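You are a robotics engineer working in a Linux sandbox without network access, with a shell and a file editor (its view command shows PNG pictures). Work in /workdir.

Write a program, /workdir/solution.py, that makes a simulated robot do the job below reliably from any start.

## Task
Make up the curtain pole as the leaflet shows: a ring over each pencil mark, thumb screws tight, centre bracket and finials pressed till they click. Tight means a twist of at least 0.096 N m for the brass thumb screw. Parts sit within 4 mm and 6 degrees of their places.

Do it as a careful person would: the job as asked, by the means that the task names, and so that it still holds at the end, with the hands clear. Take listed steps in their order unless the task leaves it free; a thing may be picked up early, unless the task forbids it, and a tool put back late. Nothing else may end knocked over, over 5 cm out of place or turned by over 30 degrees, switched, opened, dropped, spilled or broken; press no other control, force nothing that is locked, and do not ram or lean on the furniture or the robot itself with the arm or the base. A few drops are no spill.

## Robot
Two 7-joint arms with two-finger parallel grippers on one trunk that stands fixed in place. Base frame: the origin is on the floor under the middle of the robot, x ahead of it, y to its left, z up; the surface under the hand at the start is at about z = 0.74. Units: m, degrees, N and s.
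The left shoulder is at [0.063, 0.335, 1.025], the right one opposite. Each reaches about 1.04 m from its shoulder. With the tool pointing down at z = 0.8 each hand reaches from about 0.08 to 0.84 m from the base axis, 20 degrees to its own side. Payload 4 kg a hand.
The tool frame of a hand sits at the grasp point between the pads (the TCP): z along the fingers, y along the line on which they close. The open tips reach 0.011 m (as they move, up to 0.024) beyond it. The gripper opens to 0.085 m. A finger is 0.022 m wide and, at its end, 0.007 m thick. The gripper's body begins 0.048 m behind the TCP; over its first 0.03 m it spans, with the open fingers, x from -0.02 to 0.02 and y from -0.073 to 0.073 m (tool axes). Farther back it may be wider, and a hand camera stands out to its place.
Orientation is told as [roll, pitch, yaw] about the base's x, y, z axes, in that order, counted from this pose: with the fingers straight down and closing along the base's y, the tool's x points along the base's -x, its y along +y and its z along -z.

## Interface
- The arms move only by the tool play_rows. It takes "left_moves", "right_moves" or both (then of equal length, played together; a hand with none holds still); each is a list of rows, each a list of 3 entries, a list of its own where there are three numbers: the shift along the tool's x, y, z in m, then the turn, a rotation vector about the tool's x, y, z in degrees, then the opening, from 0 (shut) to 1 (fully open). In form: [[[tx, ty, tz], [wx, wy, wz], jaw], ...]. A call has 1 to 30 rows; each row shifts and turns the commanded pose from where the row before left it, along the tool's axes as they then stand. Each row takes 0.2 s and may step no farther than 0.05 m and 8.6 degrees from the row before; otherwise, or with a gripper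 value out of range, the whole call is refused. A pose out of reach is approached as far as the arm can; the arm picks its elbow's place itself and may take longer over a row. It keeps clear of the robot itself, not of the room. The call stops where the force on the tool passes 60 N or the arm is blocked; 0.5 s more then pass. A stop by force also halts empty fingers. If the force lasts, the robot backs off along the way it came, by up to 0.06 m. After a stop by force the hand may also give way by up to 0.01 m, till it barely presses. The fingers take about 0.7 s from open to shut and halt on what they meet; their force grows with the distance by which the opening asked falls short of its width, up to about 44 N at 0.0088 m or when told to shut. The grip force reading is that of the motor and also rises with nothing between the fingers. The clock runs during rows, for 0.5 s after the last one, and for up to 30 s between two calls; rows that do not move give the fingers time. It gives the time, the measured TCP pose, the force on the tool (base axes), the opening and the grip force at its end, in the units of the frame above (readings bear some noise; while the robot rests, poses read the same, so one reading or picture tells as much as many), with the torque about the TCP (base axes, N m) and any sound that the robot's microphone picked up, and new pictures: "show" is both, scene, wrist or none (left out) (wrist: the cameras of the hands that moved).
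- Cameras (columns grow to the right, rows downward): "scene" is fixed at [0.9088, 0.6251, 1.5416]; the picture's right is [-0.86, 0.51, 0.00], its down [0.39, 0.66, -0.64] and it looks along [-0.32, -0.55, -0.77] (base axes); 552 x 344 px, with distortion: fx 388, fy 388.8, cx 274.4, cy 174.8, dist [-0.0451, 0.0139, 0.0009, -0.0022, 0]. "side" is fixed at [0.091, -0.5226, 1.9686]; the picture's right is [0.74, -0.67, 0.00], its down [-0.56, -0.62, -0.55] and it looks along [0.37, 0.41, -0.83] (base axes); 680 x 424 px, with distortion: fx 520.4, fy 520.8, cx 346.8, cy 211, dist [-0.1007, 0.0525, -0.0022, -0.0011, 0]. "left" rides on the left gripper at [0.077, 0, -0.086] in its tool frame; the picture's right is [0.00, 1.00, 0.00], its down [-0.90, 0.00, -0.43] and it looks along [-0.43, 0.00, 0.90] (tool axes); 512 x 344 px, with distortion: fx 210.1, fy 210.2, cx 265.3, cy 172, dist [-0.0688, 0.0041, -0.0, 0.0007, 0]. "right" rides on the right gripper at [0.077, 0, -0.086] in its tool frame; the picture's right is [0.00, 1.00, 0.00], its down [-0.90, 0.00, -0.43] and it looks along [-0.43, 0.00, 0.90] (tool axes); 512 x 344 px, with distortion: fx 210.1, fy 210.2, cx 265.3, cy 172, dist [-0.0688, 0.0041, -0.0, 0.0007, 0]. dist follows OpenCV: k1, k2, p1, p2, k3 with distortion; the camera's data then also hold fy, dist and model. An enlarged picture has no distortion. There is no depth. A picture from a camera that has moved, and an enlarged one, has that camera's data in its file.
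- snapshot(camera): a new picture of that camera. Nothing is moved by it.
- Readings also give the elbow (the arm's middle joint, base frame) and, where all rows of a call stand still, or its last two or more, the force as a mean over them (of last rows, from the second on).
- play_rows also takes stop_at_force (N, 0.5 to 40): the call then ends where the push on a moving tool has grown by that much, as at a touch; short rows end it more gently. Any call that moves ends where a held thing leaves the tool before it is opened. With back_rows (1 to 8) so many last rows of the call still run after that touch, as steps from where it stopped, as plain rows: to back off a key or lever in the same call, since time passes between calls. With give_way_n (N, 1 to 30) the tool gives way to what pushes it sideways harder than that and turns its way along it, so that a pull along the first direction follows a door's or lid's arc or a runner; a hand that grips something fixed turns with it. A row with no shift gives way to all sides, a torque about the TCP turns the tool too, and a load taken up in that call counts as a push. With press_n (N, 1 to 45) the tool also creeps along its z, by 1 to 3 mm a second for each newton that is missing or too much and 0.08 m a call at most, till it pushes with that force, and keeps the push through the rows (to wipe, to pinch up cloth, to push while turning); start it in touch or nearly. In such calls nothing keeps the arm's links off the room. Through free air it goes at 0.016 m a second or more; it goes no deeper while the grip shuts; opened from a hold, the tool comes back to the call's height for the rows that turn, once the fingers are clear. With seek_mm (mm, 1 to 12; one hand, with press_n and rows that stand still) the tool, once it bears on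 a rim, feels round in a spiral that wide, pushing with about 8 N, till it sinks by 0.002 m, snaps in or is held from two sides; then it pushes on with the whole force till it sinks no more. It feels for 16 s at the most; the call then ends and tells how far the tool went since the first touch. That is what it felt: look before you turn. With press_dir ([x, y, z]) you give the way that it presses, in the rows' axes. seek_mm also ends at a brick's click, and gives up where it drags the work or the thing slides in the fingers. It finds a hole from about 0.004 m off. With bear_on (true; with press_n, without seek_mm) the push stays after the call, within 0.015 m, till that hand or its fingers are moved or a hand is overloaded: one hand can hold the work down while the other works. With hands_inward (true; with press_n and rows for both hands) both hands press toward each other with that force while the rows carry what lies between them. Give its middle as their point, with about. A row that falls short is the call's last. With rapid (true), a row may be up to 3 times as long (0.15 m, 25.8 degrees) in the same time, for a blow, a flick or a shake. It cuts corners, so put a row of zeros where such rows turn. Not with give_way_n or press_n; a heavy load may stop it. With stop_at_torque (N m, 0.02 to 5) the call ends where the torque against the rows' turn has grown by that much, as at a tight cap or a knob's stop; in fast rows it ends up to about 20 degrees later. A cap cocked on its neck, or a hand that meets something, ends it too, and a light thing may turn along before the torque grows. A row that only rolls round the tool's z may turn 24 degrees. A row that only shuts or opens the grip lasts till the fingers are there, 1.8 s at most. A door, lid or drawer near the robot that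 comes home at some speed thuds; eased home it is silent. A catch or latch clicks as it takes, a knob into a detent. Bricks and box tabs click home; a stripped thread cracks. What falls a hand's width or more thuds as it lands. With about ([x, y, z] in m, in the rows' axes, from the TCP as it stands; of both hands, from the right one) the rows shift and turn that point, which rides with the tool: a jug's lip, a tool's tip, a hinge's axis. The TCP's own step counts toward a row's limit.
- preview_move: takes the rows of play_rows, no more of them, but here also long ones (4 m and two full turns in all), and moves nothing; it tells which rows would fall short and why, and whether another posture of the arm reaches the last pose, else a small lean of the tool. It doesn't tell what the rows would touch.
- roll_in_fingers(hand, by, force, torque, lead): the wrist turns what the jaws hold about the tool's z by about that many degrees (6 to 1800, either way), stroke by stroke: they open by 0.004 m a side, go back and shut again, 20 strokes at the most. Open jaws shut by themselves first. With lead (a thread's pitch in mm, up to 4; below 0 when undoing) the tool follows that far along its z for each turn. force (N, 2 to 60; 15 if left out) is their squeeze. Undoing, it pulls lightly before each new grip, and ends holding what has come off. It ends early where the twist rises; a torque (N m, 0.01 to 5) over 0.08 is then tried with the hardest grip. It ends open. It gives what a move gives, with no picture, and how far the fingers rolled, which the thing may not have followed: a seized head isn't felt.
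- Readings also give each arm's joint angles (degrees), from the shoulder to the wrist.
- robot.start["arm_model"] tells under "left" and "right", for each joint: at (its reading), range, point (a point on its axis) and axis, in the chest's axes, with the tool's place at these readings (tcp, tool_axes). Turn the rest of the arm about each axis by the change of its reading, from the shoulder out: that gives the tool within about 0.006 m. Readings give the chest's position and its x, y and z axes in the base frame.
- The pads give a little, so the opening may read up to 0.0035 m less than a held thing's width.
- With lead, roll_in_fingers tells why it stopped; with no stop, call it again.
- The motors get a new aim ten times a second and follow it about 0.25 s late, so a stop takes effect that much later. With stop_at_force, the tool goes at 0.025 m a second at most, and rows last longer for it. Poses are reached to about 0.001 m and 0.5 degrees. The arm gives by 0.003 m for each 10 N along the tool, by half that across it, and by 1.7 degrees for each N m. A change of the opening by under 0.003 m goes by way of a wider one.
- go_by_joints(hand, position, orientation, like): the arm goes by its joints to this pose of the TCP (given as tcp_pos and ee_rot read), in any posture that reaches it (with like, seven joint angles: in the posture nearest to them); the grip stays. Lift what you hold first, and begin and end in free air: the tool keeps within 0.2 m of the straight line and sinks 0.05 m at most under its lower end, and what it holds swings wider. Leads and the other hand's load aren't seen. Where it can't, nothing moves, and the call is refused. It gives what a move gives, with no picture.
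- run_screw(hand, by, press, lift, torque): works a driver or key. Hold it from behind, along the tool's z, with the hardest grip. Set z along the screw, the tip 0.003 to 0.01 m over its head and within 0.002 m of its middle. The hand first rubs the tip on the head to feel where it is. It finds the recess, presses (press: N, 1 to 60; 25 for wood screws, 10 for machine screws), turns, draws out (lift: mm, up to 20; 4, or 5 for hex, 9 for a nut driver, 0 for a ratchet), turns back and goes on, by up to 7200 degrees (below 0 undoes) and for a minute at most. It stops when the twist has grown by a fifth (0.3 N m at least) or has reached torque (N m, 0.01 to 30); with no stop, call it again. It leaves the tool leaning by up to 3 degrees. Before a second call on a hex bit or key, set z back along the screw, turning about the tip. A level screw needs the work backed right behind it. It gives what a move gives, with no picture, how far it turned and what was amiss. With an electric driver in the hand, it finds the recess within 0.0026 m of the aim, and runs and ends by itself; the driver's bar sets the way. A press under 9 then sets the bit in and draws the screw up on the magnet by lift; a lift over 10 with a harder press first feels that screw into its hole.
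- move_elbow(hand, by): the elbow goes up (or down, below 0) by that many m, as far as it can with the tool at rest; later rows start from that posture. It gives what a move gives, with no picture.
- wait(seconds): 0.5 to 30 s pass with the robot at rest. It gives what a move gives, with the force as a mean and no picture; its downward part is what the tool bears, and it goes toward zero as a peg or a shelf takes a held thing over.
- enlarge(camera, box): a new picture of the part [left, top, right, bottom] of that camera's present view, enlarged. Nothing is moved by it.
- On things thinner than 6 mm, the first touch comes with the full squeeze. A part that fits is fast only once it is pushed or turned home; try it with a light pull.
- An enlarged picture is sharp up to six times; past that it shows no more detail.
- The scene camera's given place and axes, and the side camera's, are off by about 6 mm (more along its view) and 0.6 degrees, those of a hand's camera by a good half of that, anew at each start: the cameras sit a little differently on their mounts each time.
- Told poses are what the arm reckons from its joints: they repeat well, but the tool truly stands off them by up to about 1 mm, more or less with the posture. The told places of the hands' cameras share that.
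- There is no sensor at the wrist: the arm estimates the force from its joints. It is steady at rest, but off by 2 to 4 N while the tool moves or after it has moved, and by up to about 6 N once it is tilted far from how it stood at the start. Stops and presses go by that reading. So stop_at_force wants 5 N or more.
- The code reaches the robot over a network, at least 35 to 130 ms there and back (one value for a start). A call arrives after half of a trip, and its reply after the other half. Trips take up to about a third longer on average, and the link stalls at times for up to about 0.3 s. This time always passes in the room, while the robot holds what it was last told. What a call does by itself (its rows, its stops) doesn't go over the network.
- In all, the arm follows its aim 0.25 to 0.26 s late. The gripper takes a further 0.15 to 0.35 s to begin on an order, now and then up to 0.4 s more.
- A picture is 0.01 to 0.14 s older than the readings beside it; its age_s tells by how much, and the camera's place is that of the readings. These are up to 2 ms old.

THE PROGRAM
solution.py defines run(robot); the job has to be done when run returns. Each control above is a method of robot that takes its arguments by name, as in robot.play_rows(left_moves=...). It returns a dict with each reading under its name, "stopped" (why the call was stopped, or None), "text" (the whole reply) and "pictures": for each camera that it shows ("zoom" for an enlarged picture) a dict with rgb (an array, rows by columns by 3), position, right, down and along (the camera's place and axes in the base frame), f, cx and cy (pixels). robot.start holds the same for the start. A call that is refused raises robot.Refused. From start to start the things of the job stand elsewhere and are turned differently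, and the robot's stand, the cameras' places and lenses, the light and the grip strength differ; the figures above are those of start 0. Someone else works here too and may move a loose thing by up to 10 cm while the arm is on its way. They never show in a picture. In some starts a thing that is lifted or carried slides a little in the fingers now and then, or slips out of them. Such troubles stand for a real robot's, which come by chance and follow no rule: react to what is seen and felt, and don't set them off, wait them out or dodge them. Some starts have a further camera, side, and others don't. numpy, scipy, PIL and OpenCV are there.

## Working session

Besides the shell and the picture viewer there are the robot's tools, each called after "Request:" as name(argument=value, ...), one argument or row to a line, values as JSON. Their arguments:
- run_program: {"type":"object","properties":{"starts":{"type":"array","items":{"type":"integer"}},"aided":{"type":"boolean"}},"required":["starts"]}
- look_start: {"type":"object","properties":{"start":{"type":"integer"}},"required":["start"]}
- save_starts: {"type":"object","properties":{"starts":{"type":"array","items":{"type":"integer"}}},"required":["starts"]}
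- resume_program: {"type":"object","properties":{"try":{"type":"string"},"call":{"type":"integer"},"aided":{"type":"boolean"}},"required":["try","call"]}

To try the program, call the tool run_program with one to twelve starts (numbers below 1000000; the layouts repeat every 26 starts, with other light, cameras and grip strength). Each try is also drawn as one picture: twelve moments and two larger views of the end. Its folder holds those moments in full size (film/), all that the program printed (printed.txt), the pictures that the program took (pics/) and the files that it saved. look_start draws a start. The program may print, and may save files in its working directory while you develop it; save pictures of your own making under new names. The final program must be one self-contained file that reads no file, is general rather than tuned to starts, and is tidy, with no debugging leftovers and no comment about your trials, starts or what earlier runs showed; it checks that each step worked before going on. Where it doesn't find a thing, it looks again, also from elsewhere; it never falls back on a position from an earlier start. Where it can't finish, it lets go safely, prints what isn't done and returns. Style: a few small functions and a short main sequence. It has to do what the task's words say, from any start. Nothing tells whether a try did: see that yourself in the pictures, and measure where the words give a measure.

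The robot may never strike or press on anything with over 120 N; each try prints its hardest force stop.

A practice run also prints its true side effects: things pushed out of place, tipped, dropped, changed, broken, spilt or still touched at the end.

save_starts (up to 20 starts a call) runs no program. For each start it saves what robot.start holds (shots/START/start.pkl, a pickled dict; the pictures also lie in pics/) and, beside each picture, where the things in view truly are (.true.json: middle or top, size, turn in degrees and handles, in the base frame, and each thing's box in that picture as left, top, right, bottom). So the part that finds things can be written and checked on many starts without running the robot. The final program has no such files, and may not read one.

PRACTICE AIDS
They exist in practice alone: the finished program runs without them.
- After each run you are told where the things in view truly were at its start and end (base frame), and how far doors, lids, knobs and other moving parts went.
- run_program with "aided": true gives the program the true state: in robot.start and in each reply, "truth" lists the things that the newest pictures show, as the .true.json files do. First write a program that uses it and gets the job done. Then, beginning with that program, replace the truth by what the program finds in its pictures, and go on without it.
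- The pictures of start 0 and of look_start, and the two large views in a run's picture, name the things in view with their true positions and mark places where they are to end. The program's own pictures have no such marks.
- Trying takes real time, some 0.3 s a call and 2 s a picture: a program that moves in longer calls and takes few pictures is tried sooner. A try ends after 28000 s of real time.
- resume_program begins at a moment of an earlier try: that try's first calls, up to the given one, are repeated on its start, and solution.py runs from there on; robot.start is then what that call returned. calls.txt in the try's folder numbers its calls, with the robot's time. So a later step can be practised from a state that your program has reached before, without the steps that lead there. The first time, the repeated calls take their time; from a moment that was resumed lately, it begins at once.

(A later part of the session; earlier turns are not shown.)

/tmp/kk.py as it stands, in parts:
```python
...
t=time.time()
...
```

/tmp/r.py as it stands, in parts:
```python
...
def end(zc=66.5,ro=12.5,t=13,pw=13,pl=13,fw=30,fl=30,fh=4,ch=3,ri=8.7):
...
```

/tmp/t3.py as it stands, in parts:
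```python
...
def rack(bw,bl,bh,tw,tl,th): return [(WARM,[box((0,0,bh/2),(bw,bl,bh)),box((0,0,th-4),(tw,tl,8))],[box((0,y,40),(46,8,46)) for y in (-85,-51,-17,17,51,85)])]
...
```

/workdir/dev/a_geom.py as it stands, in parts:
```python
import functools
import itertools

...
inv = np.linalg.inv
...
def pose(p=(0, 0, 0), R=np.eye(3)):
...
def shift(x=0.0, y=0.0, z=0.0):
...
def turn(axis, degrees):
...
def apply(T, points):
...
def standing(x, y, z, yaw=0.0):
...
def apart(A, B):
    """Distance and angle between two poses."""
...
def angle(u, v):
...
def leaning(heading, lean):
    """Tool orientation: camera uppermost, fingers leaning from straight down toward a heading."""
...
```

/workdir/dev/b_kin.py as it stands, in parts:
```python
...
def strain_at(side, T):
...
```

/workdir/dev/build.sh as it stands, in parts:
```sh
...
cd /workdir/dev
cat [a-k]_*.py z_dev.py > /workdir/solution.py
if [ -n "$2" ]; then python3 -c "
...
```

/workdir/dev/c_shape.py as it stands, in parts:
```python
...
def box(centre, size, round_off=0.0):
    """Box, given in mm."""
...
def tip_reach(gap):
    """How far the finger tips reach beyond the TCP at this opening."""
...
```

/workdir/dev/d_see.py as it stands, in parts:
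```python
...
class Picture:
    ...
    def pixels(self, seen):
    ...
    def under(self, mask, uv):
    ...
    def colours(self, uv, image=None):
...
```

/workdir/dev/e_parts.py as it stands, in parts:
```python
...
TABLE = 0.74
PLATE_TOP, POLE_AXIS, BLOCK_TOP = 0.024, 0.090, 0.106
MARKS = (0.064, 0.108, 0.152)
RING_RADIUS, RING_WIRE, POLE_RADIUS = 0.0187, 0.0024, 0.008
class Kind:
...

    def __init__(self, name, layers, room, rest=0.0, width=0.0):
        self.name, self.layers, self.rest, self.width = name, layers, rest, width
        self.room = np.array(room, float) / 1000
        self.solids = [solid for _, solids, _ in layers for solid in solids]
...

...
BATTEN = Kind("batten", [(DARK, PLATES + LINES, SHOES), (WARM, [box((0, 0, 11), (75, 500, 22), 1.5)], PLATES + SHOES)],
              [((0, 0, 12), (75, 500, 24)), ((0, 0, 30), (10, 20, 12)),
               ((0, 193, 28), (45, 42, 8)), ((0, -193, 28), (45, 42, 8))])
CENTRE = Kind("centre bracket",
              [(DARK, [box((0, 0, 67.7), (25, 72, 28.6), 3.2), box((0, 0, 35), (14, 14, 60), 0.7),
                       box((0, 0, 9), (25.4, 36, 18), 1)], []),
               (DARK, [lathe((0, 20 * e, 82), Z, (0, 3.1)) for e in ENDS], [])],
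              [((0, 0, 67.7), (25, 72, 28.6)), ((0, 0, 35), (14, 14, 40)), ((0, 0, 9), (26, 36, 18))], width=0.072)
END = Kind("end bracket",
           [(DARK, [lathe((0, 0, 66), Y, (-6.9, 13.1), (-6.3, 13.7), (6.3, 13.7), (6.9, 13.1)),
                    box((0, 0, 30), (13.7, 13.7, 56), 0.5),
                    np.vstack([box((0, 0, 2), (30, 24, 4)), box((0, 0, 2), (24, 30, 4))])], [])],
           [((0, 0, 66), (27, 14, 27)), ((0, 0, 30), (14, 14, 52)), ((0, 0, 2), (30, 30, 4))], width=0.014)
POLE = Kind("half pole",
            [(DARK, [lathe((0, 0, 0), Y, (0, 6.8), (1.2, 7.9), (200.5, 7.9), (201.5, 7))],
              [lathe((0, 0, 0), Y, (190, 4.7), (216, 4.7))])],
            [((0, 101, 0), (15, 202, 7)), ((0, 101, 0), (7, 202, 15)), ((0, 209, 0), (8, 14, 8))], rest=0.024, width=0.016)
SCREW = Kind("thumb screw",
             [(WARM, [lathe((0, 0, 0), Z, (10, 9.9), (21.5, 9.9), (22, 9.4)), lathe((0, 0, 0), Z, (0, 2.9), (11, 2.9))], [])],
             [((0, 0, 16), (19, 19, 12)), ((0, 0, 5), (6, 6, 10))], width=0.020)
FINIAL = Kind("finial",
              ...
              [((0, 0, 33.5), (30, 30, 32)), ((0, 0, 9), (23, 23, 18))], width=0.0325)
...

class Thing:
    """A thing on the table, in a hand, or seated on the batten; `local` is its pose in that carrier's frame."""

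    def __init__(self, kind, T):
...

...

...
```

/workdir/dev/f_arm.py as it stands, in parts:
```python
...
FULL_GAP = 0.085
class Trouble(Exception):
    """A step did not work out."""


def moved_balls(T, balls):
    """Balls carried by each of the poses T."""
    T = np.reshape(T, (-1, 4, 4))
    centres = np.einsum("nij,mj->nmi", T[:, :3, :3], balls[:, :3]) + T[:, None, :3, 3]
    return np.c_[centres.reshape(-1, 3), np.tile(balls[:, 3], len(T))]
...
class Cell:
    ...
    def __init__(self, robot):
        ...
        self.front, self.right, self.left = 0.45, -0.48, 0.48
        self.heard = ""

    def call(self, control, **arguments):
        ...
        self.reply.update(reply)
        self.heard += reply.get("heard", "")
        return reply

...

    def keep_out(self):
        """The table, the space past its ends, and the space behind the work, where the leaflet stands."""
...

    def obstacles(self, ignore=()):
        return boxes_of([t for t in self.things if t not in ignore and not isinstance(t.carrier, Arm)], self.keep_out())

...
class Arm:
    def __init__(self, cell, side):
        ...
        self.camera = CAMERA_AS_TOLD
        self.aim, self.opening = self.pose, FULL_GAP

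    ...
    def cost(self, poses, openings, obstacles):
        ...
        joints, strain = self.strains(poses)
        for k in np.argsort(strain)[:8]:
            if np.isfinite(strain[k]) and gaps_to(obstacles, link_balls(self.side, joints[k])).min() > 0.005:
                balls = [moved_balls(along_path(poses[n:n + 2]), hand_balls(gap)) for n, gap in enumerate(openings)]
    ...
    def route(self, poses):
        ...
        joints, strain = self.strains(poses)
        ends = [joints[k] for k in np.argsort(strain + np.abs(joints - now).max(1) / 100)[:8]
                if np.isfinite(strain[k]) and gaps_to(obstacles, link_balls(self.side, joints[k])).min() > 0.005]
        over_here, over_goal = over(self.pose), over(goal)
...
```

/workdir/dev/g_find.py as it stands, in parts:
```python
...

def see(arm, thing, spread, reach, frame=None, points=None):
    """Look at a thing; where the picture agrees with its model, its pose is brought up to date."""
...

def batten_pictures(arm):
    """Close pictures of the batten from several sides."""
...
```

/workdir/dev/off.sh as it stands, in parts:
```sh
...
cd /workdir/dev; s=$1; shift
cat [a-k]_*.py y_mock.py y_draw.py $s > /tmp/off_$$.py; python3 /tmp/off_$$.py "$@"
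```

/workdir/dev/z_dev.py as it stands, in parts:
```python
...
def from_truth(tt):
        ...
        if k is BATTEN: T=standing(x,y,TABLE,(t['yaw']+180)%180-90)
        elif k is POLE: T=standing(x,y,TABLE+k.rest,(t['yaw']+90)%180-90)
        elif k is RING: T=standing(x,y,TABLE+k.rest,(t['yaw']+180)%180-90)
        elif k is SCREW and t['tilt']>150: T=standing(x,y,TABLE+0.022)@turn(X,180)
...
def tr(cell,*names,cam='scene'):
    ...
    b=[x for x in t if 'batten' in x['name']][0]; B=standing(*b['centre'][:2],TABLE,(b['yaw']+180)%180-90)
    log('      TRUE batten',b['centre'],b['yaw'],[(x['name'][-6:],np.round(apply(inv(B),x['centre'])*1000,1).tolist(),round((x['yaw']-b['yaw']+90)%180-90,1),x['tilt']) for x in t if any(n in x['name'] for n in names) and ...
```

View /workdir/pics/m2.png

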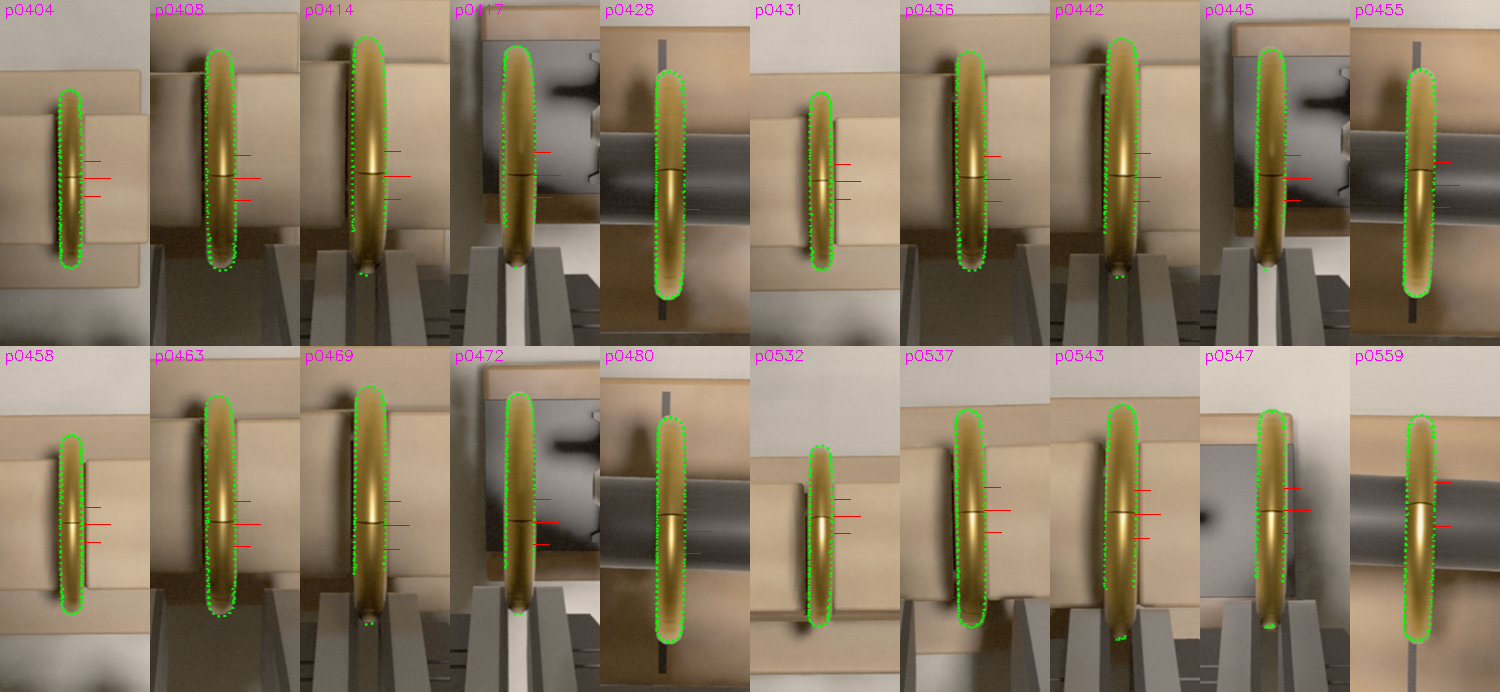

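```bash
cd /workdir/dev; cp h_hold.py /tmp/h_old.py; cp i_steps.py /tmp/i_old.py
cat > h_hold.py <<'E'


# ---------------------------------------------------------------- planning how to take and bring parts

class Grip:
    """A tool pose in a part's frame: the tips reach `beyond` the point, which lies `aside` of the pads' middle."""

    def __init__(self, point, heading, lean, width, beyond, aside=0.0):
        self.pose = pose(point) @ leaning(heading, lean) @ shift(-aside, 0, beyond - tip_reach(width))
        self.width, self.wide, self.eased = width, min(width + 0.014, FULL_GAP), width + 0.008

    def coming(self, T):
        """Tool poses and openings for taking the part from T and lifting it."""
        tool = T @ self.pose
        return [tool @ shift(z=-0.07), tool, shift(z=0.06) @ tool], [self.wide, self.width]

    def bringing(self, path, S):
        """Tool poses and openings for taking the part, turned by S, along a path from above, and leaving it there."""
        tools = [T @ S @ self.pose for T in path]
        return [shift(z=0.04) @ tools[0]] + tools + [tools[-1] @ shift(z=-0.06)], [self.width] * len(path) + [self.eased]


def turns(axis, step):
    return [turn(axis, a) for a in range(0, 360, step)]


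# Grips in order of preference; the later ones also suit a part that lies on its side or stands on its head.
CENTRE.grips = ([Grip((0, 0, 0.068), 0, lean, 0.072, 0.016) for lean in (32, 42, 20, 52, 62, 5)]
                + [Grip((0, 0, 0.068), 0, lean, 0.072, 0.005) for lean in (60, 122)])
POLE.grips = [Grip((0, 0.09, 0), -90, lean, 0.016, beyond)
              for lean, beyond in ((30, 0.008), (15, 0.008), (0, 0.008), (15, 0.003), (0, 0.0055))]
SCREW.grips = ([Grip((0, 0, 0.0115), 0, lean, 0.02, 0.0, -0.011) for lean in (45, 55, 35)]
               + [Grip((0, 0, 0.0115), 0, 0, 0.02, 0.0), Grip((0, 0, 0.0145), 0, 55, 0.02, 0.002),
                  Grip((0, 0, 0.0105), 0, 120, 0.02, 0.002)])
RING.grips = ([Grip((0, 0, 0), 0, lean, 0.005, -0.0145) for lean in (55, 65)]
              + [Grip((0, 0, 0), 0, lean, 0.005, beyond, aside) for lean, beyond, aside in
                 ((42, -0.0125, 0.012), (30, -0.0085, 0.02), (18, -0.006, 0.023))])
END.grips = ([Grip((0, 0, 0.031), 0, lean, 0.014, 0.010) for lean in (62, 70, 55)]
             + [Grip((0, 0, 0.06), 0, lean, 0.014, 0.012) for lean in (5, 25, 40)]
             + [Grip((0, 0, 0.031), heading, 62, 0.014, 0.005) for heading in (0, 90)])
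FINIAL.grips = ([Grip((0, 0, 0.0335), 0, lean, 0.0325, 0.013) for lean in (-35, -45, 68, 55, -25, 30, 5)]
                + [Grip((0, 0, 0.0335), 0, lean, 0.0325, 0.007) for lean in (-50, 55)])
CENTRE.turns = END.turns = RING.turns = turns(Z, 180)
SCREW.turns = FINIAL.turns = turns(Z, 15)
POLE.turns = turns(Y, 10)

Way = collections.namedtuple("Way", "cost arm grip path there here thing", defaults=(None,) * 6)
NO_WAY = Way(np.inf)


def cheapest(ways):
    return min(ways, key=lambda way: way.cost, default=NO_WAY)


def easiest(arm, moves, obstacles):
    """The least cost among these moves (each its tool poses and openings), and which move has it."""
    rough = np.array([strain_at(arm.side, tools[-2]) if tools[0][2, 2] < -0.15 else np.inf for tools, _ in moves])
    best = (np.inf, 0)
    for k in np.argsort(rough):
        if rough[k] >= best[0]:
            break
        best = min(best, (arm.cost(*moves[k], obstacles), k))
    return best


def ways_to_bring(thing, path, arms):
    """The grips with which one of the arms can take the thing along the path."""
    kind, obstacles, ways = thing.kind, arms[0].cell.obstacles([thing]), []
    for arm, (rank, grip) in itertools.product(arms, enumerate(kind.grips)):
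        cost, k = easiest(arm, [grip.bringing(path, S) for S in kind.turns], obstacles)
        if np.isfinite(cost):
            ways.append(Way(cost + 0.4 * rank, arm, grip, path, kind.turns[k]))
    return sorted(ways, key=lambda way: way.cost)


def way_from(thing, T, ways):
    """The cheapest of these ways whose grip also suits taking the thing from T."""
    best = NO_WAY
    for way in ways:
        if way.cost < best.cost:
            moves = [way.grip.coming(T @ S) for S in thing.kind.turns]
            cost, k = easiest(way.arm, moves, way.arm.cell.obstacles([thing]))
            best = cheapest([best, way._replace(cost=way.cost + cost, here=thing.kind.turns[k], thing=thing)])
    return best


def free_spots(cell, others):
    """A few points on the table, between the two arms, with the most room around them."""
    grid = [(x, y) for x in np.arange(0.54, 0.8, 0.02) for y in np.arange(-0.36, 0.37, 0.02) if cell.on_table(x, y)]
    room = [gaps_to(others, np.array([[x, y, TABLE + 0.01, 0]])).min() for x, y in grid]
    merit = [min(r, 0.075) - 0.08 * abs(y) - 0.1 * abs(x - 0.64) for r, (x, y) in zip(room, grid)]
    spots = []
    for k in np.argsort(merit)[::-1]:
        if room[k] > 0.03 and all(np.hypot(*np.subtract(grid[k], spot)) > 0.09 for spot in spots):
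            spots.append(grid[k])
    return spots[:5]


def resting_places(cell, thing):
    """For each way in which the thing can rest, the poses in which it may be set down for a new grip."""
    kind, others = thing.kind, boxes_of([t for t in cell.things if t is not thing])
    if kind is RING:
        slots = [T for rack in cell.loose(RACK) for T in slots_of(rack)]
        return [[T for T in slots if all(apart(T, ring.pose)[0] > 0.015 for ring in cell.loose(RING))]]
    spots = free_spots(cell, others)
    places = [[standing(x, y, TABLE, yaw) @ rest @ shift(*-kind.middle) for x, y in spots for yaw in yaws(kind, rest, 30)]
              for rest in kind.rests]
    return [[T for T in poses if gaps_to(others, moved_balls(T, kind.balls)).min() > 0.01
             and all(cell.on_table(x, y) for x, y, _ in apply(T, kind.corners))] for poses in places]


def way_by_relay(thing, ways, places, relays):
    """The first leg of a way on which the thing is set down and taken anew, up to so many times."""
    arms, best, onward = list(ways[0].arm.cell.arms.values()), NO_WAY, []
    for poses in places:
        seconds = sorted([(way_from(thing, T, ways).cost, k) for k, T in enumerate(poses)])
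        for rank, (cost, k) in enumerate(seconds[:12]):
            if cost + 3 < best.cost:
                firsts = [w._replace(cost=w.cost + cost) for w in ways_to_bring(thing, [poses[k]], arms)]
                best = cheapest([best, way_from(thing, thing.pose, firsts)])
                onward += [firsts] * (rank < 2 and len(firsts) > 0)
    if best is NO_WAY and relays > 1:
        for firsts in onward:
            best = way_by_relay(thing, firsts, places, relays - 1)
            if best is not NO_WAY:
                break
    return best


def plan(cell, kind, path, arms):
    """How to begin bringing a loose part of this kind along the path: straight there, or first to a resting place."""
    things = cell.loose(kind)
    ways = ways_to_bring(things[0], path, arms) if things else []
    best = cheapest(way_from(thing, thing.pose, ways) for thing in things)
    if best.cost > 40 and ways:
        relays = (way_by_relay(thing, ways, resting_places(cell, thing), 3) for thing in things)
        relay = next((way for way in relays if way is not NO_WAY), NO_WAY)
        best = cheapest([best, relay._replace(cost=relay.cost + 20)])
    if np.isinf(best.cost):
        raise Trouble(f"no {kind.name} that can be brought to its place")
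    return best


# ---------------------------------------------------------------- taking, carrying and leaving parts

def check_grip(arm):
    if not arm.grip.width - 0.0045 < arm.gap < arm.grip.width + 0.003:
        raise Trouble(f"the {arm.side} hand does not hold the part")


def close_on(arm, thing, grip, hold):
    """Come to a thing from 7 cm off, steering by the camera, and shut the fingers with the tool at `hold` on it."""
    arm.open_to(max(grip.wide, 0.05))
    expect(see_standing(arm, thing, 0.012), f"the {thing.kind.name} is not where it was")
    arm.open_to(grip.wide)
    arm.go(thing.pose @ hold @ shift(z=-0.05), thing.pose @ hold)
    expect(see_standing(arm, thing, 0.004), f"the {thing.kind.name} is not between the fingers")
    arm.settle(thing.pose @ hold)
    arm.open_to(0)
    arm.grip = grip
    check_grip(arm)
    see_standing(arm, thing, 0.002)


def take(way):
    arm, thing = way.arm, way.thing
    arm.other.park()
    arm.travel(*way.grip.coming(thing.pose @ way.here)[0])
    close_on(arm, thing, way.grip, way.here @ way.grip.pose)
    thing.pose = thing.pose @ way.here @ inv(way.there)
    thing.ride(arm)
    arm.go(shift(z=0.06) @ arm.aim, speed=0.08)
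    check_grip(arm)


def check_load(arm):
    check_grip(arm)
    expect(see_load(arm), f"the {arm.load.kind.name} has shifted in the fingers")


def let_go(arm, carrier, local):
    thing = arm.load
    arm.open_to(arm.grip.eased)
    thing.carrier, thing.local = carrier, local
    arm.go(arm.pose @ shift(z=-0.06))


def set_down(arm, T):
    check_load(arm)
    arm.go(shift(z=0.008) @ T @ inv(arm.load.local))
    arm.move(shift(z=-0.001) @ T @ inv(arm.load.local), speed=0.015, stop_at_force=6)
    let_go(arm, None, T)


def fetch(cell, kind, path, arms=None):
    """Bring a loose part of this kind to above the start of its path on the batten; gives the arm that holds it."""
    for _ in range(5):
        places = [cell.batten.pose @ T for T in path]
        way = plan(cell, kind, places, arms or list(cell.arms.values()))
        take(way)
        way.arm.travel(*way.grip.bringing(way.path, way.there)[0])
        if way.path is places:
            return way.arm
        set_down(way.arm, way.path[0])
    raise Trouble(f"no good grip on the {kind.name}")


def tool_for(arm, local):
    """The tool pose that puts the load at this pose on the batten."""
    return arm.cell.batten.pose @ local @ inv(arm.load.local)


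def on_batten(cell, thing):
    return inv(cell.batten.pose) @ thing.pose


def line_up(arm, local):
    """Look at the load and the batten, from above and from nearby, and hold the load exactly at this pose."""
    for move in (arm.go, arm.settle):
        check_load(arm)
        expect(see_batten(arm, local[1, 3]) or move == arm.settle, "the batten is not where it was")
        move(tool_for(arm, local))
E
cat > i_steps.py <<'E'


# ---------------------------------------------------------------- places on the batten (end is 1 or -1, along its y)

POLE_START, POLE_END, SLEEVE_MIDDLE, SHOE_STOP = 0.002, 0.204, 0.02, 0.1945
DROOP = 2.3          # degrees by which a half pole hangs in the centre bracket until its end bracket carries it
THREAD = 6 * 360     # degrees from a thumb screw's first touch to its seat
FLUTES = 24
HANGING = POLE_RADIUS + RING_WIRE - RING_RADIUS


def facing(end):
    return turn(Z, 90 - 90 * end)


def sleeve(end):
    """The frame about which a half pole tilts; y points to the pole's tip."""
    return facing(end) @ shift(0, SLEEVE_MIDDLE, POLE_AXIS)


def pole_place(end, droop=0.0):
    return sleeve(end) @ turn(X, -droop) @ shift(y=POLE_START - SLEEVE_MIDDLE)


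def screw_place(end):
    return shift(0, SLEEVE_MIDDLE * end, POLE_AXIS + POLE_RADIUS)


def bracket_place(end):
    return shift(0, SHOE_STOP * end, PLATE_TOP)


def finial_place(end):
    return facing(end) @ shift(0, POLE_END, POLE_AXIS) @ turn(X, -90)


def on_pole(pole, y):
    """The point of a seated pole's axis at this place along the batten."""
    start, along = pole.local[:3, 3], pole.local[:3, 1]
    return start + along * (y - start[1]) / along[1]


def arm_at(cell, end):
    return cell.arms["left" if end > 0 else "right"]


def seated_at(cell, kind, end):
    return next((t for t in cell.seated(kind) if apply(t.local, kind.middle)[1] * end > 0), None)


def see_pole(arms, end, droop_spread):
    cell = arms[0].cell
    pole = seated_at(cell, POLE, end)
    pictures = [arm.look(apply(pole.pose, box((0, 130, 0), (16, 180, 16)))) for arm in arms]
    return refit(pictures, pole, (0.4, 2, 0.4, droop_spread, 0, 1), 0.004, cell.batten.pose @ sleeve(end))


def check_place(arm, thing, local, spread=(1.5, 3, 1.5, 1, 1, 1)):
    """Look at a part that has been left on the batten; it must be within 3 mm and 4 degrees of this place."""
    see_batten(arm, apply(local, thing.kind.middle)[1])
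    seen = see(arm, thing, spread, 0.004, thing.pose @ pose(thing.kind.middle))
    distance, degrees = apart(thing.local @ pose(thing.kind.middle), local @ pose(thing.kind.middle))
    expect(seen and distance < 0.003 and degrees < 4, f"the {thing.kind.name} is not in its place")


def slide_in(arm, start, home, direction):
    """Slide the load from one pose on the batten to another, a little past it, and see that it got there."""
    for _ in range(3):
        line_up(arm, start)
        arm.move(tool_for(arm, pose(0.003 * direction) @ home), speed=0.025, stop_at_force=8)
        see_batten(arm, home[1, 3], reach=0.012)
        see_load(arm)
        if (home[:3, 3] - on_batten(arm.cell, arm.load)[:3, 3]) @ direction < 0.003:
            return
        arm.go(tool_for(arm, start), speed=0.04)
    raise Trouble(f"the {arm.load.kind.name} does not go in")


def press_till_click(arm, direction, forces):
    """Press along a direction (batten axes), harder each time, until a click has been heard."""
    cell = arm.cell
    direction = cell.batten.pose[:3, :3] @ direction
    for newtons in forces:
        if not cell.clicked:
            arm.press(direction, newtons, rows=8)
    arm.press(direction, 1, rows=8)
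    return cell.clicked


def push_with_tips(arm, point, direction):
    """Push on a point of the work (batten frame) with shut fingers until it clicks."""
    cell = arm.cell
    toward = cell.batten.pose @ pose(point, Rotation.align_vectors(direction, -Z)[0].as_matrix())
    tips = [toward @ Grip((0, 0, 0), heading, lean, 0, 0, -0.009 * (lean > 0)).pose
            for lean in (0, 20, 35, 50) for heading in range(0, 360, 30)]
    back = cell.batten.pose[:3, :3] @ -direction
    moves = [([pose(0.03 * back) @ T, pose(0.008 * back) @ T, pose(0.007 * back) @ T], [0, 0]) for T in tips]
    cost, k = easiest(arm, moves, cell.obstacles())
    expect(np.isfinite(cost), "no room to press")
    arm.open_to(0)
    arm.travel(*moves[k][0])
    arm.go(moves[k][0][-1])
    press_till_click(arm, direction, (15, 28, 40))
    arm.go(moves[k][0][0])


# ---------------------------------------------------------------- the leaflet's steps

def fit_centre_bracket(cell):
    home = shift(z=PLATE_TOP)
    if not cell.seated(CENTRE):
        start = shift(z=0.022) @ home
        arm = fetch(cell, CENTRE, [start, home])
        cell.clicked = False
        slide_in(arm, start, shift(z=0.003) @ home, -Z)
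        press_till_click(arm, -Z, (12, 20))
        let_go(arm, cell.batten, home)
        check_place(arm, cell.seated(CENTRE)[0], home)
    if not cell.clicked:
        push_with_tips(arm_at(cell, cell.batten.pose[1, 3]), (0, 0, BLOCK_TOP), -Z)
    expect(cell.clicked, "the centre bracket has not clicked")
    cell.seated(CENTRE)[0].local = home


def fit_pole(cell, end):
    home = pole_place(end)
    start = home @ shift(y=0.042)
    arm = fetch(cell, POLE, [start, home])
    slide_in(arm, start, home, -end * Y)
    let_go(arm, cell.batten, pole_place(end, DROOP))
    see_batten(arm, 0.1 * end)
    expect(see_pole([arm], end, 0.3), "the half pole is not in its place")


def start_screw(cell, end):
    """Stand a thumb screw in its hole and give it the first part of a turn."""
    resting = shift(z=0.006) @ screw_place(end)
    start = shift(z=0.009) @ resting
    arm = fetch(cell, SCREW, [start, resting, resting @ turn(Z, -20), resting @ turn(Z, -40)])
    for _ in range(3):
        line_up(arm, start)
        arm.move(tool_for(arm, shift(z=-0.005) @ resting), speed=0.01, stop_at_force=5)
        height = on_batten(cell, arm.load)[2, 3] - resting[2, 3]
        log('    screw rests at', height * 1000)
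        if height < 0.0014:
            break
        arm.go(tool_for(arm, start))
    arm.move(*[tool_for(arm, shift(z=height - 0.002) @ resting @ turn(Z, -a)) for a in range(0, 41, 8)])
    let_go(arm, cell.batten, resting)
    return THREAD - 40


def flute_phase(picture, screw):
    """Where the flutes of a screw's knob stand, as an angle in which a whole turn is one flute."""
    a = np.linspace(0, 2 * np.pi, 240, endpoint=False)
    rim = np.stack([np.c_[r * np.cos(a), r * np.sin(a), np.full(len(a), 0.0217)] for r in (0.0085, 0.009, 0.0095)])
    uv = picture.pixels(apply(picture.view @ screw.pose, rim))
    level = np.log(picture.colours(uv).sum(2) + 10)
    level -= ndimage.uniform_filter1d(level, len(a) // FLUTES, mode="wrap")
    return np.degrees(np.angle(np.sum(level * ~picture.under(picture.blind, uv) * np.exp(1j * FLUTES * a))))


def swings(cell, end, heading, grip, degrees):
    """Tool poses that turn a seated screw clockwise, about this heading of the hand."""
    steps = np.linspace(degrees / 2, -degrees / 2, int(degrees / 8.4) + 2)
    return [cell.batten.pose @ screw_place(end) @ turn(Z, heading + a) @ grip.pose for a in steps]


def stroke(arm, tools):
    """Grip the knob, turn it through these tool poses, let go and swing back."""
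    arm.opening = 0.0
    arm.play([[[0, 0, 0], [0, 0, 0], 0.0]])
    arm.move(*tools[1:], spin=45)
    arm.opening = 0.028
    arm.play([[[0, 0, 0], [0, 0, 0], arm.opening / FULL_GAP]] + arm.rows(tools[-2::-1], 0.1, 45))
    arm.aim = tools[0]


def see_knob(arm, screw):
    """Follow the batten, which shifts a little under the strokes, by the knob between the fingers."""
    picture = arm.look(apply(screw.pose, (0, 0, 0.018)), 0.02)
    local = screw.local
    expect(refit([picture], screw, (5, 5, 0.1, 0.1, 0.1, 0), 0.007), "the thumb screw is not in its hole")
    drift, phase = screw.pose @ inv(local) @ inv(arm.cell.batten.pose), flute_phase(picture, screw)
    arm.cell.batten.pose, screw.local = drift @ arm.cell.batten.pose, local
    return phase


def tighten_screw(cell, end, left):
    """Turn a started screw with long strokes while so many degrees are left, then with short ones until the pads,
    at their hardest grip, slip on the knob: that takes about twice the twist that counts as tight."""
    screw = seated_at(cell, SCREW, end)
    choices = [(arm, heading, grip) for arm in cell.arms.values() for heading in range(-60, 61, 15) for grip in SCREW.grips[:3]]
    moves = [swings(cell, end, heading, grip, 80)[::2] for _, heading, grip in choices]
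    obstacles = cell.obstacles([screw])
    costs = [c[0].cost([m[0] @ shift(z=-0.06)] + m, [0.028] * len(m), obstacles) for c, m in zip(choices, moves)]
    expect(np.isfinite(min(costs)), "no room to turn the thumb screw")
    arm, heading, grip = choices[np.argmin(costs)]
    tools = moves[np.argmin(costs)]
    arm.other.park()
    arm.travel(tools[0] @ shift(z=-0.06), *tools)
    arm.open_to(0.034)
    see_batten(arm, 0)
    see_knob(arm, screw)
    arm.go(swings(cell, end, heading, grip, 80)[0])
    for count in range(int(left - 100) // 80):
        if count % 4 == 0:
            see_knob(arm, screw)
            arm.settle(swings(cell, end, heading, grip, 80)[0])
        stroke(arm, swings(cell, end, heading, grip, 80))
        left -= 80
        screw.local = shift(z=left / THREAD * 0.006) @ screw_place(end)
    screw.local, slips, step = screw_place(end), 0, 1.5 * 360 / FLUTES
    arm.go(*swings(cell, end, heading + 25, grip, 30), swings(cell, end, heading, grip, step)[0])
    phase = see_knob(arm, screw)
    for _ in range(30):
        arm.settle(swings(cell, end, heading, grip, step)[0])
        stroke(arm, swings(cell, end, heading, grip, step))
        before, phase = phase, see_knob(arm, screw)
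        slips = slips + 1 if abs((phase - before + 180) % 360 - 180) < 70 else 0
        log('    flute', round((phase - before) % 360), slips); tr(cell, 'screw')
        if slips == 2:
            break
    arm.go(arm.aim @ shift(z=-0.06))
    expect(slips == 2, "the thumb screw does not get tight")


def fit_screw(cell, end):
    tighten_screw(cell, end, 0 if seated_at(cell, SCREW, end) else start_screw(cell, end))


def hang_ring(cell, end, mark):
    pole = seated_at(cell, POLE, end)

    def around(y, drop=0.0):
        return pose(on_pole(pole, y * end) + drop * Z)

    arm = fetch(cell, RING, [around(0.24), around(mark), around(mark, HANGING + 0.0006)])
    ring = arm.load
    check_load(arm)
    expect(see_batten(arm, 0.17 * end), "the batten is not where it was")
    arm.go(tool_for(arm, around(0.24)), tool_for(arm, around(mark)), speed=0.08)
    see_batten(arm, mark * end)
    see_pole([arm], end, 0.2)
    arm.settle(tool_for(arm, around(mark, HANGING + 0.002)))
    arm.move(tool_for(arm, around(mark, HANGING - 0.001)), speed=0.02)
    let_go(arm, cell.batten, around(mark, HANGING))
    check_place(arm, ring, around(mark, HANGING), (2, 3, 1, 3, 0, 5))


def hand_boxes(T, gap):
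    """The room that a hand takes, roughly."""
    return [(T @ shift(x, 0, z), size) for x, z, size in (
        (0, 0.005, (0.03, gap + 0.03, 0.045)), (0, -0.05, (0.042, 0.6 * gap + 0.085, 0.07)),
        (0, -0.2, (0.088, 0.088, 0.24)), (0.07, -0.135, (0.07, 0.09, 0.125)))]


def level_pole(arm, end, beside):
    """Take the drooping pole between two rings and hold it level, clear of the other hand's pose `beside`."""
    cell, pole = arm.cell, seated_at(arm.cell, POLE, end)
    point = np.array([0, (MARKS[0] + MARKS[1]) / 2 - POLE_START, 0])
    obstacles = cell.obstacles([pole], hand_boxes(beside, 0.014))
    holds = [pose(point) @ turn(Y, -roll * end) @ Grip((0, 0, 0), -90, -skew, 0.016, 0.008).pose
             for skew in (15, 0, 30) for roll in (70, 55, 40)]
    moves = [([pole.pose @ hold @ shift(z=-0.06), pole.pose @ hold], [0.03]) for hold in holds]
    cost, k = easiest(arm, moves, obstacles)
    expect(np.isfinite(cost), "no room to lift the half pole")
    arm.open_to(0.03)
    arm.travel(*moves[k][0])
    expect(see_pole([arm, arm.other], end, 0.5), "the half pole is not in its place")
    arm.go(pole.pose @ holds[k])
    arm.open_to(0)
    in_hand = inv(arm.pose) @ pole.pose
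    pole.pose = arm.pose @ shift(y=-apply(in_hand, point)[1]) @ in_hand
    for _ in range(3):
        pivot, in_hand = cell.batten.pose @ sleeve(end), inv(arm.pose) @ pole.pose
        lift = pose(R=Rotation.align_vectors(Y, (inv(pivot) @ pole.pose)[:3, 1])[0].as_matrix())
        arm.settle(pivot @ lift @ inv(pivot) @ arm.pose)
        pole.pose = arm.pose @ in_hand
        see_pole([arm, arm.other], end, 1)
        if np.linalg.norm(on_pole(pole, POLE_END * end) - (0, POLE_END * end, POLE_AXIS)) < 0.001:
            break


def fit_end_bracket(cell, end):
    home = bracket_place(end)
    outside = shift(y=0.04 * end) @ home
    start = shift(z=0.004) @ outside
    arm = fetch(cell, END, [shift(y=0.016 * end) @ start, start, outside, home], [arm_at(cell, end)])
    bracket = arm.load
    check_load(arm)
    expect(see_batten(arm, 0.17 * end), "the batten is not where it was")
    level_pole(arm.other, end, tool_for(arm, home))
    arm.go(tool_for(arm, shift(y=0.016 * end) @ start))
    for tries_left in (2, 1, 0):
        line_up(arm, start)
        arm.move(tool_for(arm, shift(z=-0.004) @ outside), speed=0.008, stop_at_force=6)
        sunk = on_batten(cell, bracket)[2, 3] - PLATE_TOP - 0.0005
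        arm.move(tool_for(arm, shift(0, -0.003 * end, sunk) @ home), speed=0.02, stop_at_force=10)
        see_batten(arm, 0.17 * end, reach=0.012)
        if on_batten(cell, bracket)[1, 3] * end < SHOE_STOP + 0.003:
            break
        arm.go(tool_for(arm, outside), tool_for(arm, start), speed=0.04)
        expect(tries_left, "the end bracket does not go into its shoe")
    arm.other.open_to(0.03)
    arm.other.go(arm.other.pose @ shift(z=-0.06))
    seated_at(cell, POLE, end).local = pole_place(end, 0.3)
    let_go(arm, cell.batten, home)
    check_place(arm, bracket, home)


def brace(arm, end):
    """Hold the work by an end bracket's post, against a push from the other end."""
    bracket = seated_at(arm.cell, END, end)
    choices = [(grip, S) for grip in END.grips[:3] for S in END.turns]
    moves = [(grip.coming(bracket.pose @ S)[0][:2], [grip.wide]) for grip, S in choices]
    cost, k = easiest(arm, moves, arm.cell.obstacles([bracket]))
    expect(np.isfinite(cost), "no room to hold the work")
    grip, S = choices[k]
    arm.travel(*moves[k][0])
    arm.open_to(0.05)
    expect(see_batten(arm, 0.17 * end, reach=0.012), "the batten is not where it was")
    arm.open_to(grip.wide)
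    arm.go(bracket.pose @ S @ grip.pose @ shift(z=-0.05), bracket.pose @ S @ grip.pose)
    arm.open_to(0)


def fit_finial(cell, end):
    home, arm = finial_place(end), arm_at(cell, end)
    start = home @ shift(z=0.022)
    fetch(cell, FINIAL, [start, home], [arm])
    finial = arm.load
    brace(arm.other, -end)
    cell.clicked = False
    save_state(cell, f'braced{end}')
    line_up(arm, start); where(cell, finial)
    scene(cell, f'f0{end}', finial.pose[:3, 3], 0.1)
    arm.move(tool_for(arm, home), speed=0.015, stop_at_force=8); where(cell, finial); tr(cell, 'finial', 'pole')
    for n in (10, 15, 20, 25):
        if not cell.clicked:
            arm.press(-end * cell.batten.pose[:3, 1], n, rows=8); where(cell, finial); tr(cell, 'finial', 'pole')
    arm.press(-end * cell.batten.pose[:3, 1], 1, rows=8)
    let_go(arm, cell.batten, home)
    scene(cell, f'f1{end}', finial.pose[:3, 3], 0.1)
    if not cell.clicked:
        push_with_tips(arm, apply(home, (0, 0, 0.05)), -end * Y)
    arm.other.open_to(0.028)
    arm.other.go(arm.other.pose @ shift(z=-0.06))
    check_place(arm, finial, home)
E
python3 - <<'E'
s=open('a_geom.py').read()
s=s.replace("import functools\n","import collections\nimport functools\n")
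open('a_geom.py','w').write(s)
s=open('f_arm.py').read()
s=s.replace('''    """A step did not work out."""
''','''    """A step did not work out."""


def expect(condition, complaint):
    if not condition:
        raise Trouble(complaint)
''')
s=s.replace('''        self.heard = ""
''','''        self.table, self.clicked = None, False
''').replace('''        self.heard += reply.get("heard", "")
''','''        self.clicked |= any(sound in reply.get("heard", "") for sound in ("snap", "click"))
''')
s=s.replace('''    def keep_out(self):''','''    def on_table(self, x, y):
        return cv2.pointPolygonTest(self.table, (float(x), float(y)), False) >= 0

    def keep_out(self):''')
s=s.replace('''    def obstacles(self, ignore=()):
        return boxes_of([t for t in self.things if t not in ignore and not isinstance(t.carrier, Arm)], self.keep_out())''','''    def obstacles(self, ignore=(), more=()):
        things = [t for t in self.things if t not in ignore and not isinstance(t.carrier, Arm)]
        return boxes_of(things, self.keep_out() + list(more))''')
s=s.replace("self.aim, self.opening = self.pose, FULL_GAP","self.aim, self.opening, self.grip = self.pose, FULL_GAP, None")
s=s.replace("for k in np.argsort(strain)[:8]:\n            if np.isfinite(strain[k]) and gaps_to","for k in np.argsort(strain):\n            if np.isfinite(strain[k]) and gaps_to")
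s=s.replace("np.abs(joints - now).max(1) / 100)[:8]\n                if np.isfinite(strain[k]) and gaps_to(obstacles, link_balls(self.side, joints[k])).min() > 0.005]","np.abs(joints - now).max(1) / 100)\n                if np.isfinite(strain[k]) and gaps_to(obstacles, link_balls(self.side, joints[k])).min() > 0.005][:5]")
open('f_arm.py','w').write(s)
s=open('e_parts.py').read()
s=s.replace('''    def __init__(self, name, layers, room, rest=0.0, width=0.0):
        self.name, self.layers, self.rest, self.width = name, layers, rest, width
''','''    def __init__(self, name, layers, room):
        self.name, self.layers = name, layers
''')
import re
s=re.sub(r",\s*(rest=[\d.]+, )?width=[\d.]+\)",")",s)
s=s.replace('''

class Thing:''','''

def resting(kind, *orientations):
    """Poses of a kind's middle, over a point of the table, when it rests in these orientations."""
    points = np.vstack(kind.solids) - kind.middle
    return [shift(z=-apply(R, points)[:, 2].min()) @ R for R in orientations]


UPRIGHT = np.eye(4)
for _kind in (BATTEN, RACK, CRADLE, BLOCK):
    _kind.rests = resting(_kind, UPRIGHT)
CENTRE.rests = resting(CENTRE, UPRIGHT, turn(Y, 90), turn(X, 180))
END.rests = resting(END, UPRIGHT, turn(Y, 91), turn(X, 96.1))
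SCREW.rests = resting(SCREW, UPRIGHT, turn(Y, 90), turn(X, 180))
FINIAL.rests = resting(FINIAL, UPRIGHT, turn(Y, 83))
POLE.rests = resting(POLE, UPRIGHT)
RING.rests = resting(RING, turn(X, 90))
IN_CRADLE, IN_RACK, RACK_PITCH = 0.024, 0.041, 0.034


def yaws(kind, rest, step):
    """The different ways in which a kind, resting so, can be turned on the table."""
    upright = abs(rest[2, 2]) > 0.99
    if upright and kind in (SCREW, FINIAL):
        return [0]
    return np.arange(0, 180 if upright and kind is not POLE else 360, step)


def slots_of(rack):
    return [rack.pose @ shift(0, RACK_PITCH * (k - 2.5), IN_RACK) for k in range(6)]


class Thing:''')
open('e_parts.py','w').write(s)
s=open('g_find.py').read()
a=s.index("def see(arm"); b=s.index("def batten_pictures")
s=s[:a]+'''def refit(pictures, thing, spread, reach, frame=None):
    """Where the pictures agree with a thing's model, its pose is brought up to date."""
    T, agreement, count = fit(pictures, thing, spread, reach, frame)
    if agreement > 0.5 and count > 20:
        thing.pose = T
    return agreement > 0.5 and count > 20


def see(arm, thing, spread, reach, frame=None, points=None):
    points = apply(thing.pose, thing.kind.corners if points is None else points)
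    return refit([arm.look(points, 0.003 + reach)], thing, spread, reach, frame)


def see_standing(arm, thing, reach):
    spread = (5, 5, 1, 2, 2, 5) if thing.kind is RING else ON_TABLE
    return see(arm, thing, spread, reach, upright_at(thing.pose @ pose(thing.kind.middle)))


def see_load(arm):
    near = box((0, 30, 0), (16, 60, 16)) if arm.load.kind is POLE else None
    return see(arm, arm.load, IN_HAND, 0.004, arm.pose @ shift(z=0.012), near)


def see_batten(arm, y, reach=0.004):
    """Look at the batten around this place along it."""
    frame = arm.cell.batten.pose @ shift(y=y)
    return see(arm, arm.cell.batten, (750 * reach, 750 * reach, 0.3, 0.03, 0.03, 150 * reach), reach, frame,
               box((0, 1000 * np.clip(y, -0.17, 0.17), 22), (75, 160, 0)))


'''+s[b:]
open('g_find.py','w').write(s)
for f in ('z_dev.py','y_mock.py'):
    s=open(f).read()
    s=s.replace("elif k is POLE: T=standing(x,y,TABLE+k.rest","elif k is POLE: T=standing(x,y,TABLE+IN_CRADLE").replace("elif k is RING: T=standing(x,y,TABLE+k.rest","elif k is RING: T=standing(x,y,TABLE+IN_RACK").replace(",cell.heard)",",cell.clicked)")
    open(f,'w').write(s)
E
cat > /tmp/t9.py <<'E'
# offline run of the whole sequence with perfect perception
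log=lambda *a:None; tr=where=scene=save_state=lambda *a,**k:None
def refit(*a,**k): return True
Arm.look=lambda *a,**k:None
def check_grip(arm): pass
_ph=[0]
def see_knob(arm,screw): return 0
def _press(self,*a,**k): self.cell.clicked=True
Arm.press=_press
_open=Arm.open_to
def _o(self,o):
    _open(self,o)
    if o==0 and self.grip: self.cell.robot.r[self.side+'_finger_gap']=self.grip.width; self.cell.reply.update(self.cell.robot.r)
Arm.open_to=_o
_gap=Arm.gap
Arm.gap=property(lambda s: s.grip.width if s.load else float(s.read('finger_gap')))
OUT=[]
_plan=plan
def plan(cell,kind,path,arms):
    t0=time.time(); w=_plan(cell,kind,path,arms); OUT.append(f"{kind.name.split()[0][:2]}{w.arm.side[0].upper()}{kind.grips.index(w.grip)}:{w.cost:.0f}"+('' if w.path is path else f'>{np.round(w.path[0][:2,3],2)}')+(f'({time.time()-t0:.0f}s)' if time.time()-t0>4 else '')); return w
_route=Arm.route
def _r(self,p):
    l=_route(self,p)
    if l is None: OUT.append('noroute')
    return l
Arm.route=_r
def one(n):
    del OUT[:]; t0=time.time(); c=mock_cell(n); c.table=cv2.convexHull(np.vstack([apply(t.pose,t.kind.corners)[:,:2] for t in c.things]).astype(np.float32))
    steps=[(fit_centre_bracket,)]+[(f,e) for f in (fit_pole,fit_screw) for e in (1,-1)]+[(hang_ring,e,m) for e in (1,-1) for m in MARKS]+[(f,e) for f in (fit_end_bracket,fit_finial) for e in (1,-1)]
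    try:
        for a in c.arms.values(): a.park()
        for f,*a in steps: f(c,*a)
    except Trouble as e: OUT.append(f'FAIL {f.__name__}{a} {e}')
    return f"{n} {time.time()-t0:.0f}s "+' '.join(OUT)
if __name__=='__main__':
    import multiprocessing as mp
    with mp.Pool() as p:
        for r in p.imap(one,[int(a) for a in sys.argv[1:]] or range(26)): print(r,flush=True)
E
nproc; time OMP_NUM_THREADS=1 OPENBLAS_NUM_THREADS=1 ./off.sh /tmp/t9.py
```

```text
2
0 102s ceR0:0 haL1:1 haR1:1 thR0:0 thR0:0 riL4:3 riL4:3 riL4:3 riL3:5 noroute riL3:5 riL3:5 enL1:9 FAIL fit_end_bracket[-1] no end bracket that can be brought to its place
1 8s ceR0:0 haL1:1 haR1:1 thR0:0 thR0:0 riR3:3 riL4:3 riL4:3 riR4:2 riR4:3 riR4:2 enL7:7 noroute noroute noroute noroute FAIL fit_end_bracket[1] the left arm has no clear way
2 7s ceR0:0 haL1:1 haR1:1 thR0:0 thR0:0 riL4:3 riL4:3 riL4:3 riR3:3 riR3:3 riR2:5 noroute enL1:3 noroute noroute noroute noroute FAIL fit_end_bracket[1] the left arm has no clear way
3 10s ceR0:0 haL1:1 haR1:1 thR0:0 thR0:0 riR3:4 riR3:4 riL3:3 riR4:2 riR4:2 riR4:3 enL0:5 enR5:28>[0.76 0.06] noroute noroute enR0:5 fiL1:1 noroute noroute noroute noroute FAIL fit_finial[1] the left arm has no clear way
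4 8s ceL0:0 haL1:1 haR1:1 thL0:0 thL2:1 riL4:3 riL4:2 riL4:3 riR0:6 riL4:25>[0.6  0.25] riR3:3 riL4:25>[0.6  0.25] riR3:3 enL0:5 enR2:10 noroute noroute noroute noroute FAIL fit_end_bracket[-1] the right arm has no clear way
5 26s ceR0:0 haL1:1 haR1:1 thL0:0 thL3:21>[0.62 0.08](16s) thR0:0 riL4:3 riL4:2 riL4:3 riR4:3 riR3:3 riR0:6 noroute enL1:3 enR2:10 noroute noroute noroute noroute FAIL fit_end_bracket[-1] the right arm has no clear way
6 9s ceR0:0 haL1:1 haR1:1 thR0:0 thL0:0 riL4:2 riL4:2 riL4:2 riR4:2 riR4:2 riR4:2 enR3:25>[ 0.6  -0.34] enL1:3 noroute noroute noroute noroute FAIL fit_end_bracket[1] the left arm has no clear way
7 11s ceR0:0 haL1:1 haR1:1 thL0:0 thR0:0 riL4:3 riL4:3 riL4:3 riR3:3 riR3:3 riR2:5 enL0:5 enL3:26>[0.66 0.1 ] enR0:4 fiL1:0 fiR0:0
8 278s ceL0:0 haL1:1 haR1:1 thL0:1 FAIL fit_screw[-1] no thumb screw that can be brought to its place
9 10s noroute ceR0:0 haL1:1 haR1:1 thR0:0 thL0:0 riL3:3 riL4:3 riL4:3 riR3:3 riR3:4 riR2:5 enL0:5 enR5:26>[0.7  0.16] noroute noroute enR1:4 fiL1:1 fiR0:0
10 112s ceR0:0 haL1:1 haR1:1 thR0:0 thR0:1 riL3:4 riL3:3 riL3:3 riR3:3 riR3:3 riR3:3 enR0:24>[0.72 0.06](52s) enL2:9 noroute FAIL fit_end_bracket[-1] no end bracket that can be brought to its place
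11 8s ceR0:1 haL1:1 haR1:1 thR0:0 thR0:0 riL4:2 riL4:3 riL4:2 riR4:3 riR3:3 riR3:3 enL0:6 noroute noroute noroute noroute FAIL fit_end_bracket[1] the left arm has no clear way
12 15s ceR0:0 haL1:1 haR1:1 thR0:0 thR0:0 riR4:2 riR4:2 riR4:2 riR4:3 riR3:3 riR2:6 enR3:24>[ 0.64 -0.32] enL1:3 enR3:25>[0.62 0.06] enR1:4 noroute noroute fiL0:0 noroute fiR2:2 noroute noroute noroute noroute FAIL fit_finial[-1] the right arm has no clear way
13 9s ceR0:2 haL0:1 haR2:1 thR0:0 thR1:2 noroute riR1:5 riL3:3 riL3:3 riR3:3 riR2:5 riL4:24>[0.66 0.15] riR4:3 enR4:25>[ 0.78 -0.02] enL0:3 enR0:5 fiL1:1 noroute fiR2:1
14 6s ceR0:0 haL1:1 haR1:1 thR0:0 thR0:0 riL3:3 riL4:2 riL4:2 riR4:2 riR4:3 riR4:2 enL0:6 noroute noroute noroute noroute FAIL fit_end_bracket[1] the left arm has no clear way
15 8s ceR0:0 haL1:1 haR1:1 thL0:0 thL0:1 riL3:3 riL4:3 riL4:3 riR3:3 riR3:3 riR2:5 enR5:27>[0.74 0.1 ] enL0:4 enR0:7 noroute noroute noroute noroute fiL2:1 noroute noroute noroute noroute FAIL fit_finial[1] the left arm has no clear way
16 8s ceR0:0 haL1:1 haR1:1 thR0:0 thR0:0 riL3:3 riL4:3 riL4:3 riR4:2 riR4:2 riR3:3 enL0:5 enR0:5 fiL0:0 fiR1:1
17 10s ceR0:0 haL1:1 haR1:1 thL0:0 thL2:1 riL4:2 riL4:3 riL4:3 riR3:3 riR2:5 riR0:6 noroute enL1:4 enR0:5 fiL1:0 fiR2:1 noroute noroute noroute noroute FAIL fit_finial[-1] the right arm has no clear way
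18 11s ceR0:1 haL1:1 haR1:1 thR0:0 thR0:0 riL3:3 riL3:3 riL3:3 riR3:3 riR3:3 riR2:5 enL0:7 enL0:24>[0.72 0.1 ] enR1:4 fiL2:1 fiR0:0
19 10s ceR0:0 haL1:1 haR1:1 thR0:0 thR0:0 riL4:3 riL4:3 riL4:3 riR2:5 noroute riR0:6 noroute riL4:24>[0.6 0.2] riR4:2 enL1:4 enR6:10 noroute noroute fiL1:0 fiR1:0
20 12s ceR4:3 haL1:1 haR1:1 thL0:0 thR0:0 riL4:3 riL4:2 riL4:3 riR4:2 riR4:3 riR4:2 enR3:27>[ 0.68 -0.1 ] enL0:6 enR1:4 noroute noroute fiL2:1 noroute fiR0:0
21 10s ceR0:0 haL1:1 haR1:1 thR0:0 thL0:0 riL4:2 riL4:2 riL4:3 riR3:3 riR2:5 noroute riR0:6 noroute enL1:4 enR0:8 fiL2:1 fiR0:1
22 9s ceR0:0 haL1:1 haR3:1 thR0:0 thR0:1 riL3:3 riL3:4 riL4:3 riR3:3 riR3:3 riR0:6 noroute enL2:8 enR3:26>[ 0.72 -0.08] enR0:5 fiL0:0 fiR1:1
23 8s ceR0:0 haL1:1 haR1:1 thR0:0 thL0:0 riL3:3 riL4:3 riL4:2 riR2:6 riL4:24>[0.61 0.19] riR4:2 riL4:24>[0.61 0.19] riR4:2 enL2:9 enR0:7 noroute fiL2:1 fiR1:1
24 8s ceR1:1 haL1:1 haR1:1 thR0:0 thL0:0 riL3:3 riL4:3 riL4:3 riR3:3 riR3:3 riR2:5 enL0:5 enR4:26>[0.68 0.1 ] noroute enR0:4 fiL2:1 noroute noroute noroute noroute FAIL fit_finial[1] the left arm has no clear way
25 10s ceL0:0 haL1:1 haR2:1 thR0:0 thL0:0 riL4:3 riL4:3 riL4:3 riR3:3 riR2:5 riR0:6 enL1:5 enR0:7 noroute fiL2:1 fiR0:1
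real	6m5.762s
user	11m53.193s
sys	0m2.941s
```

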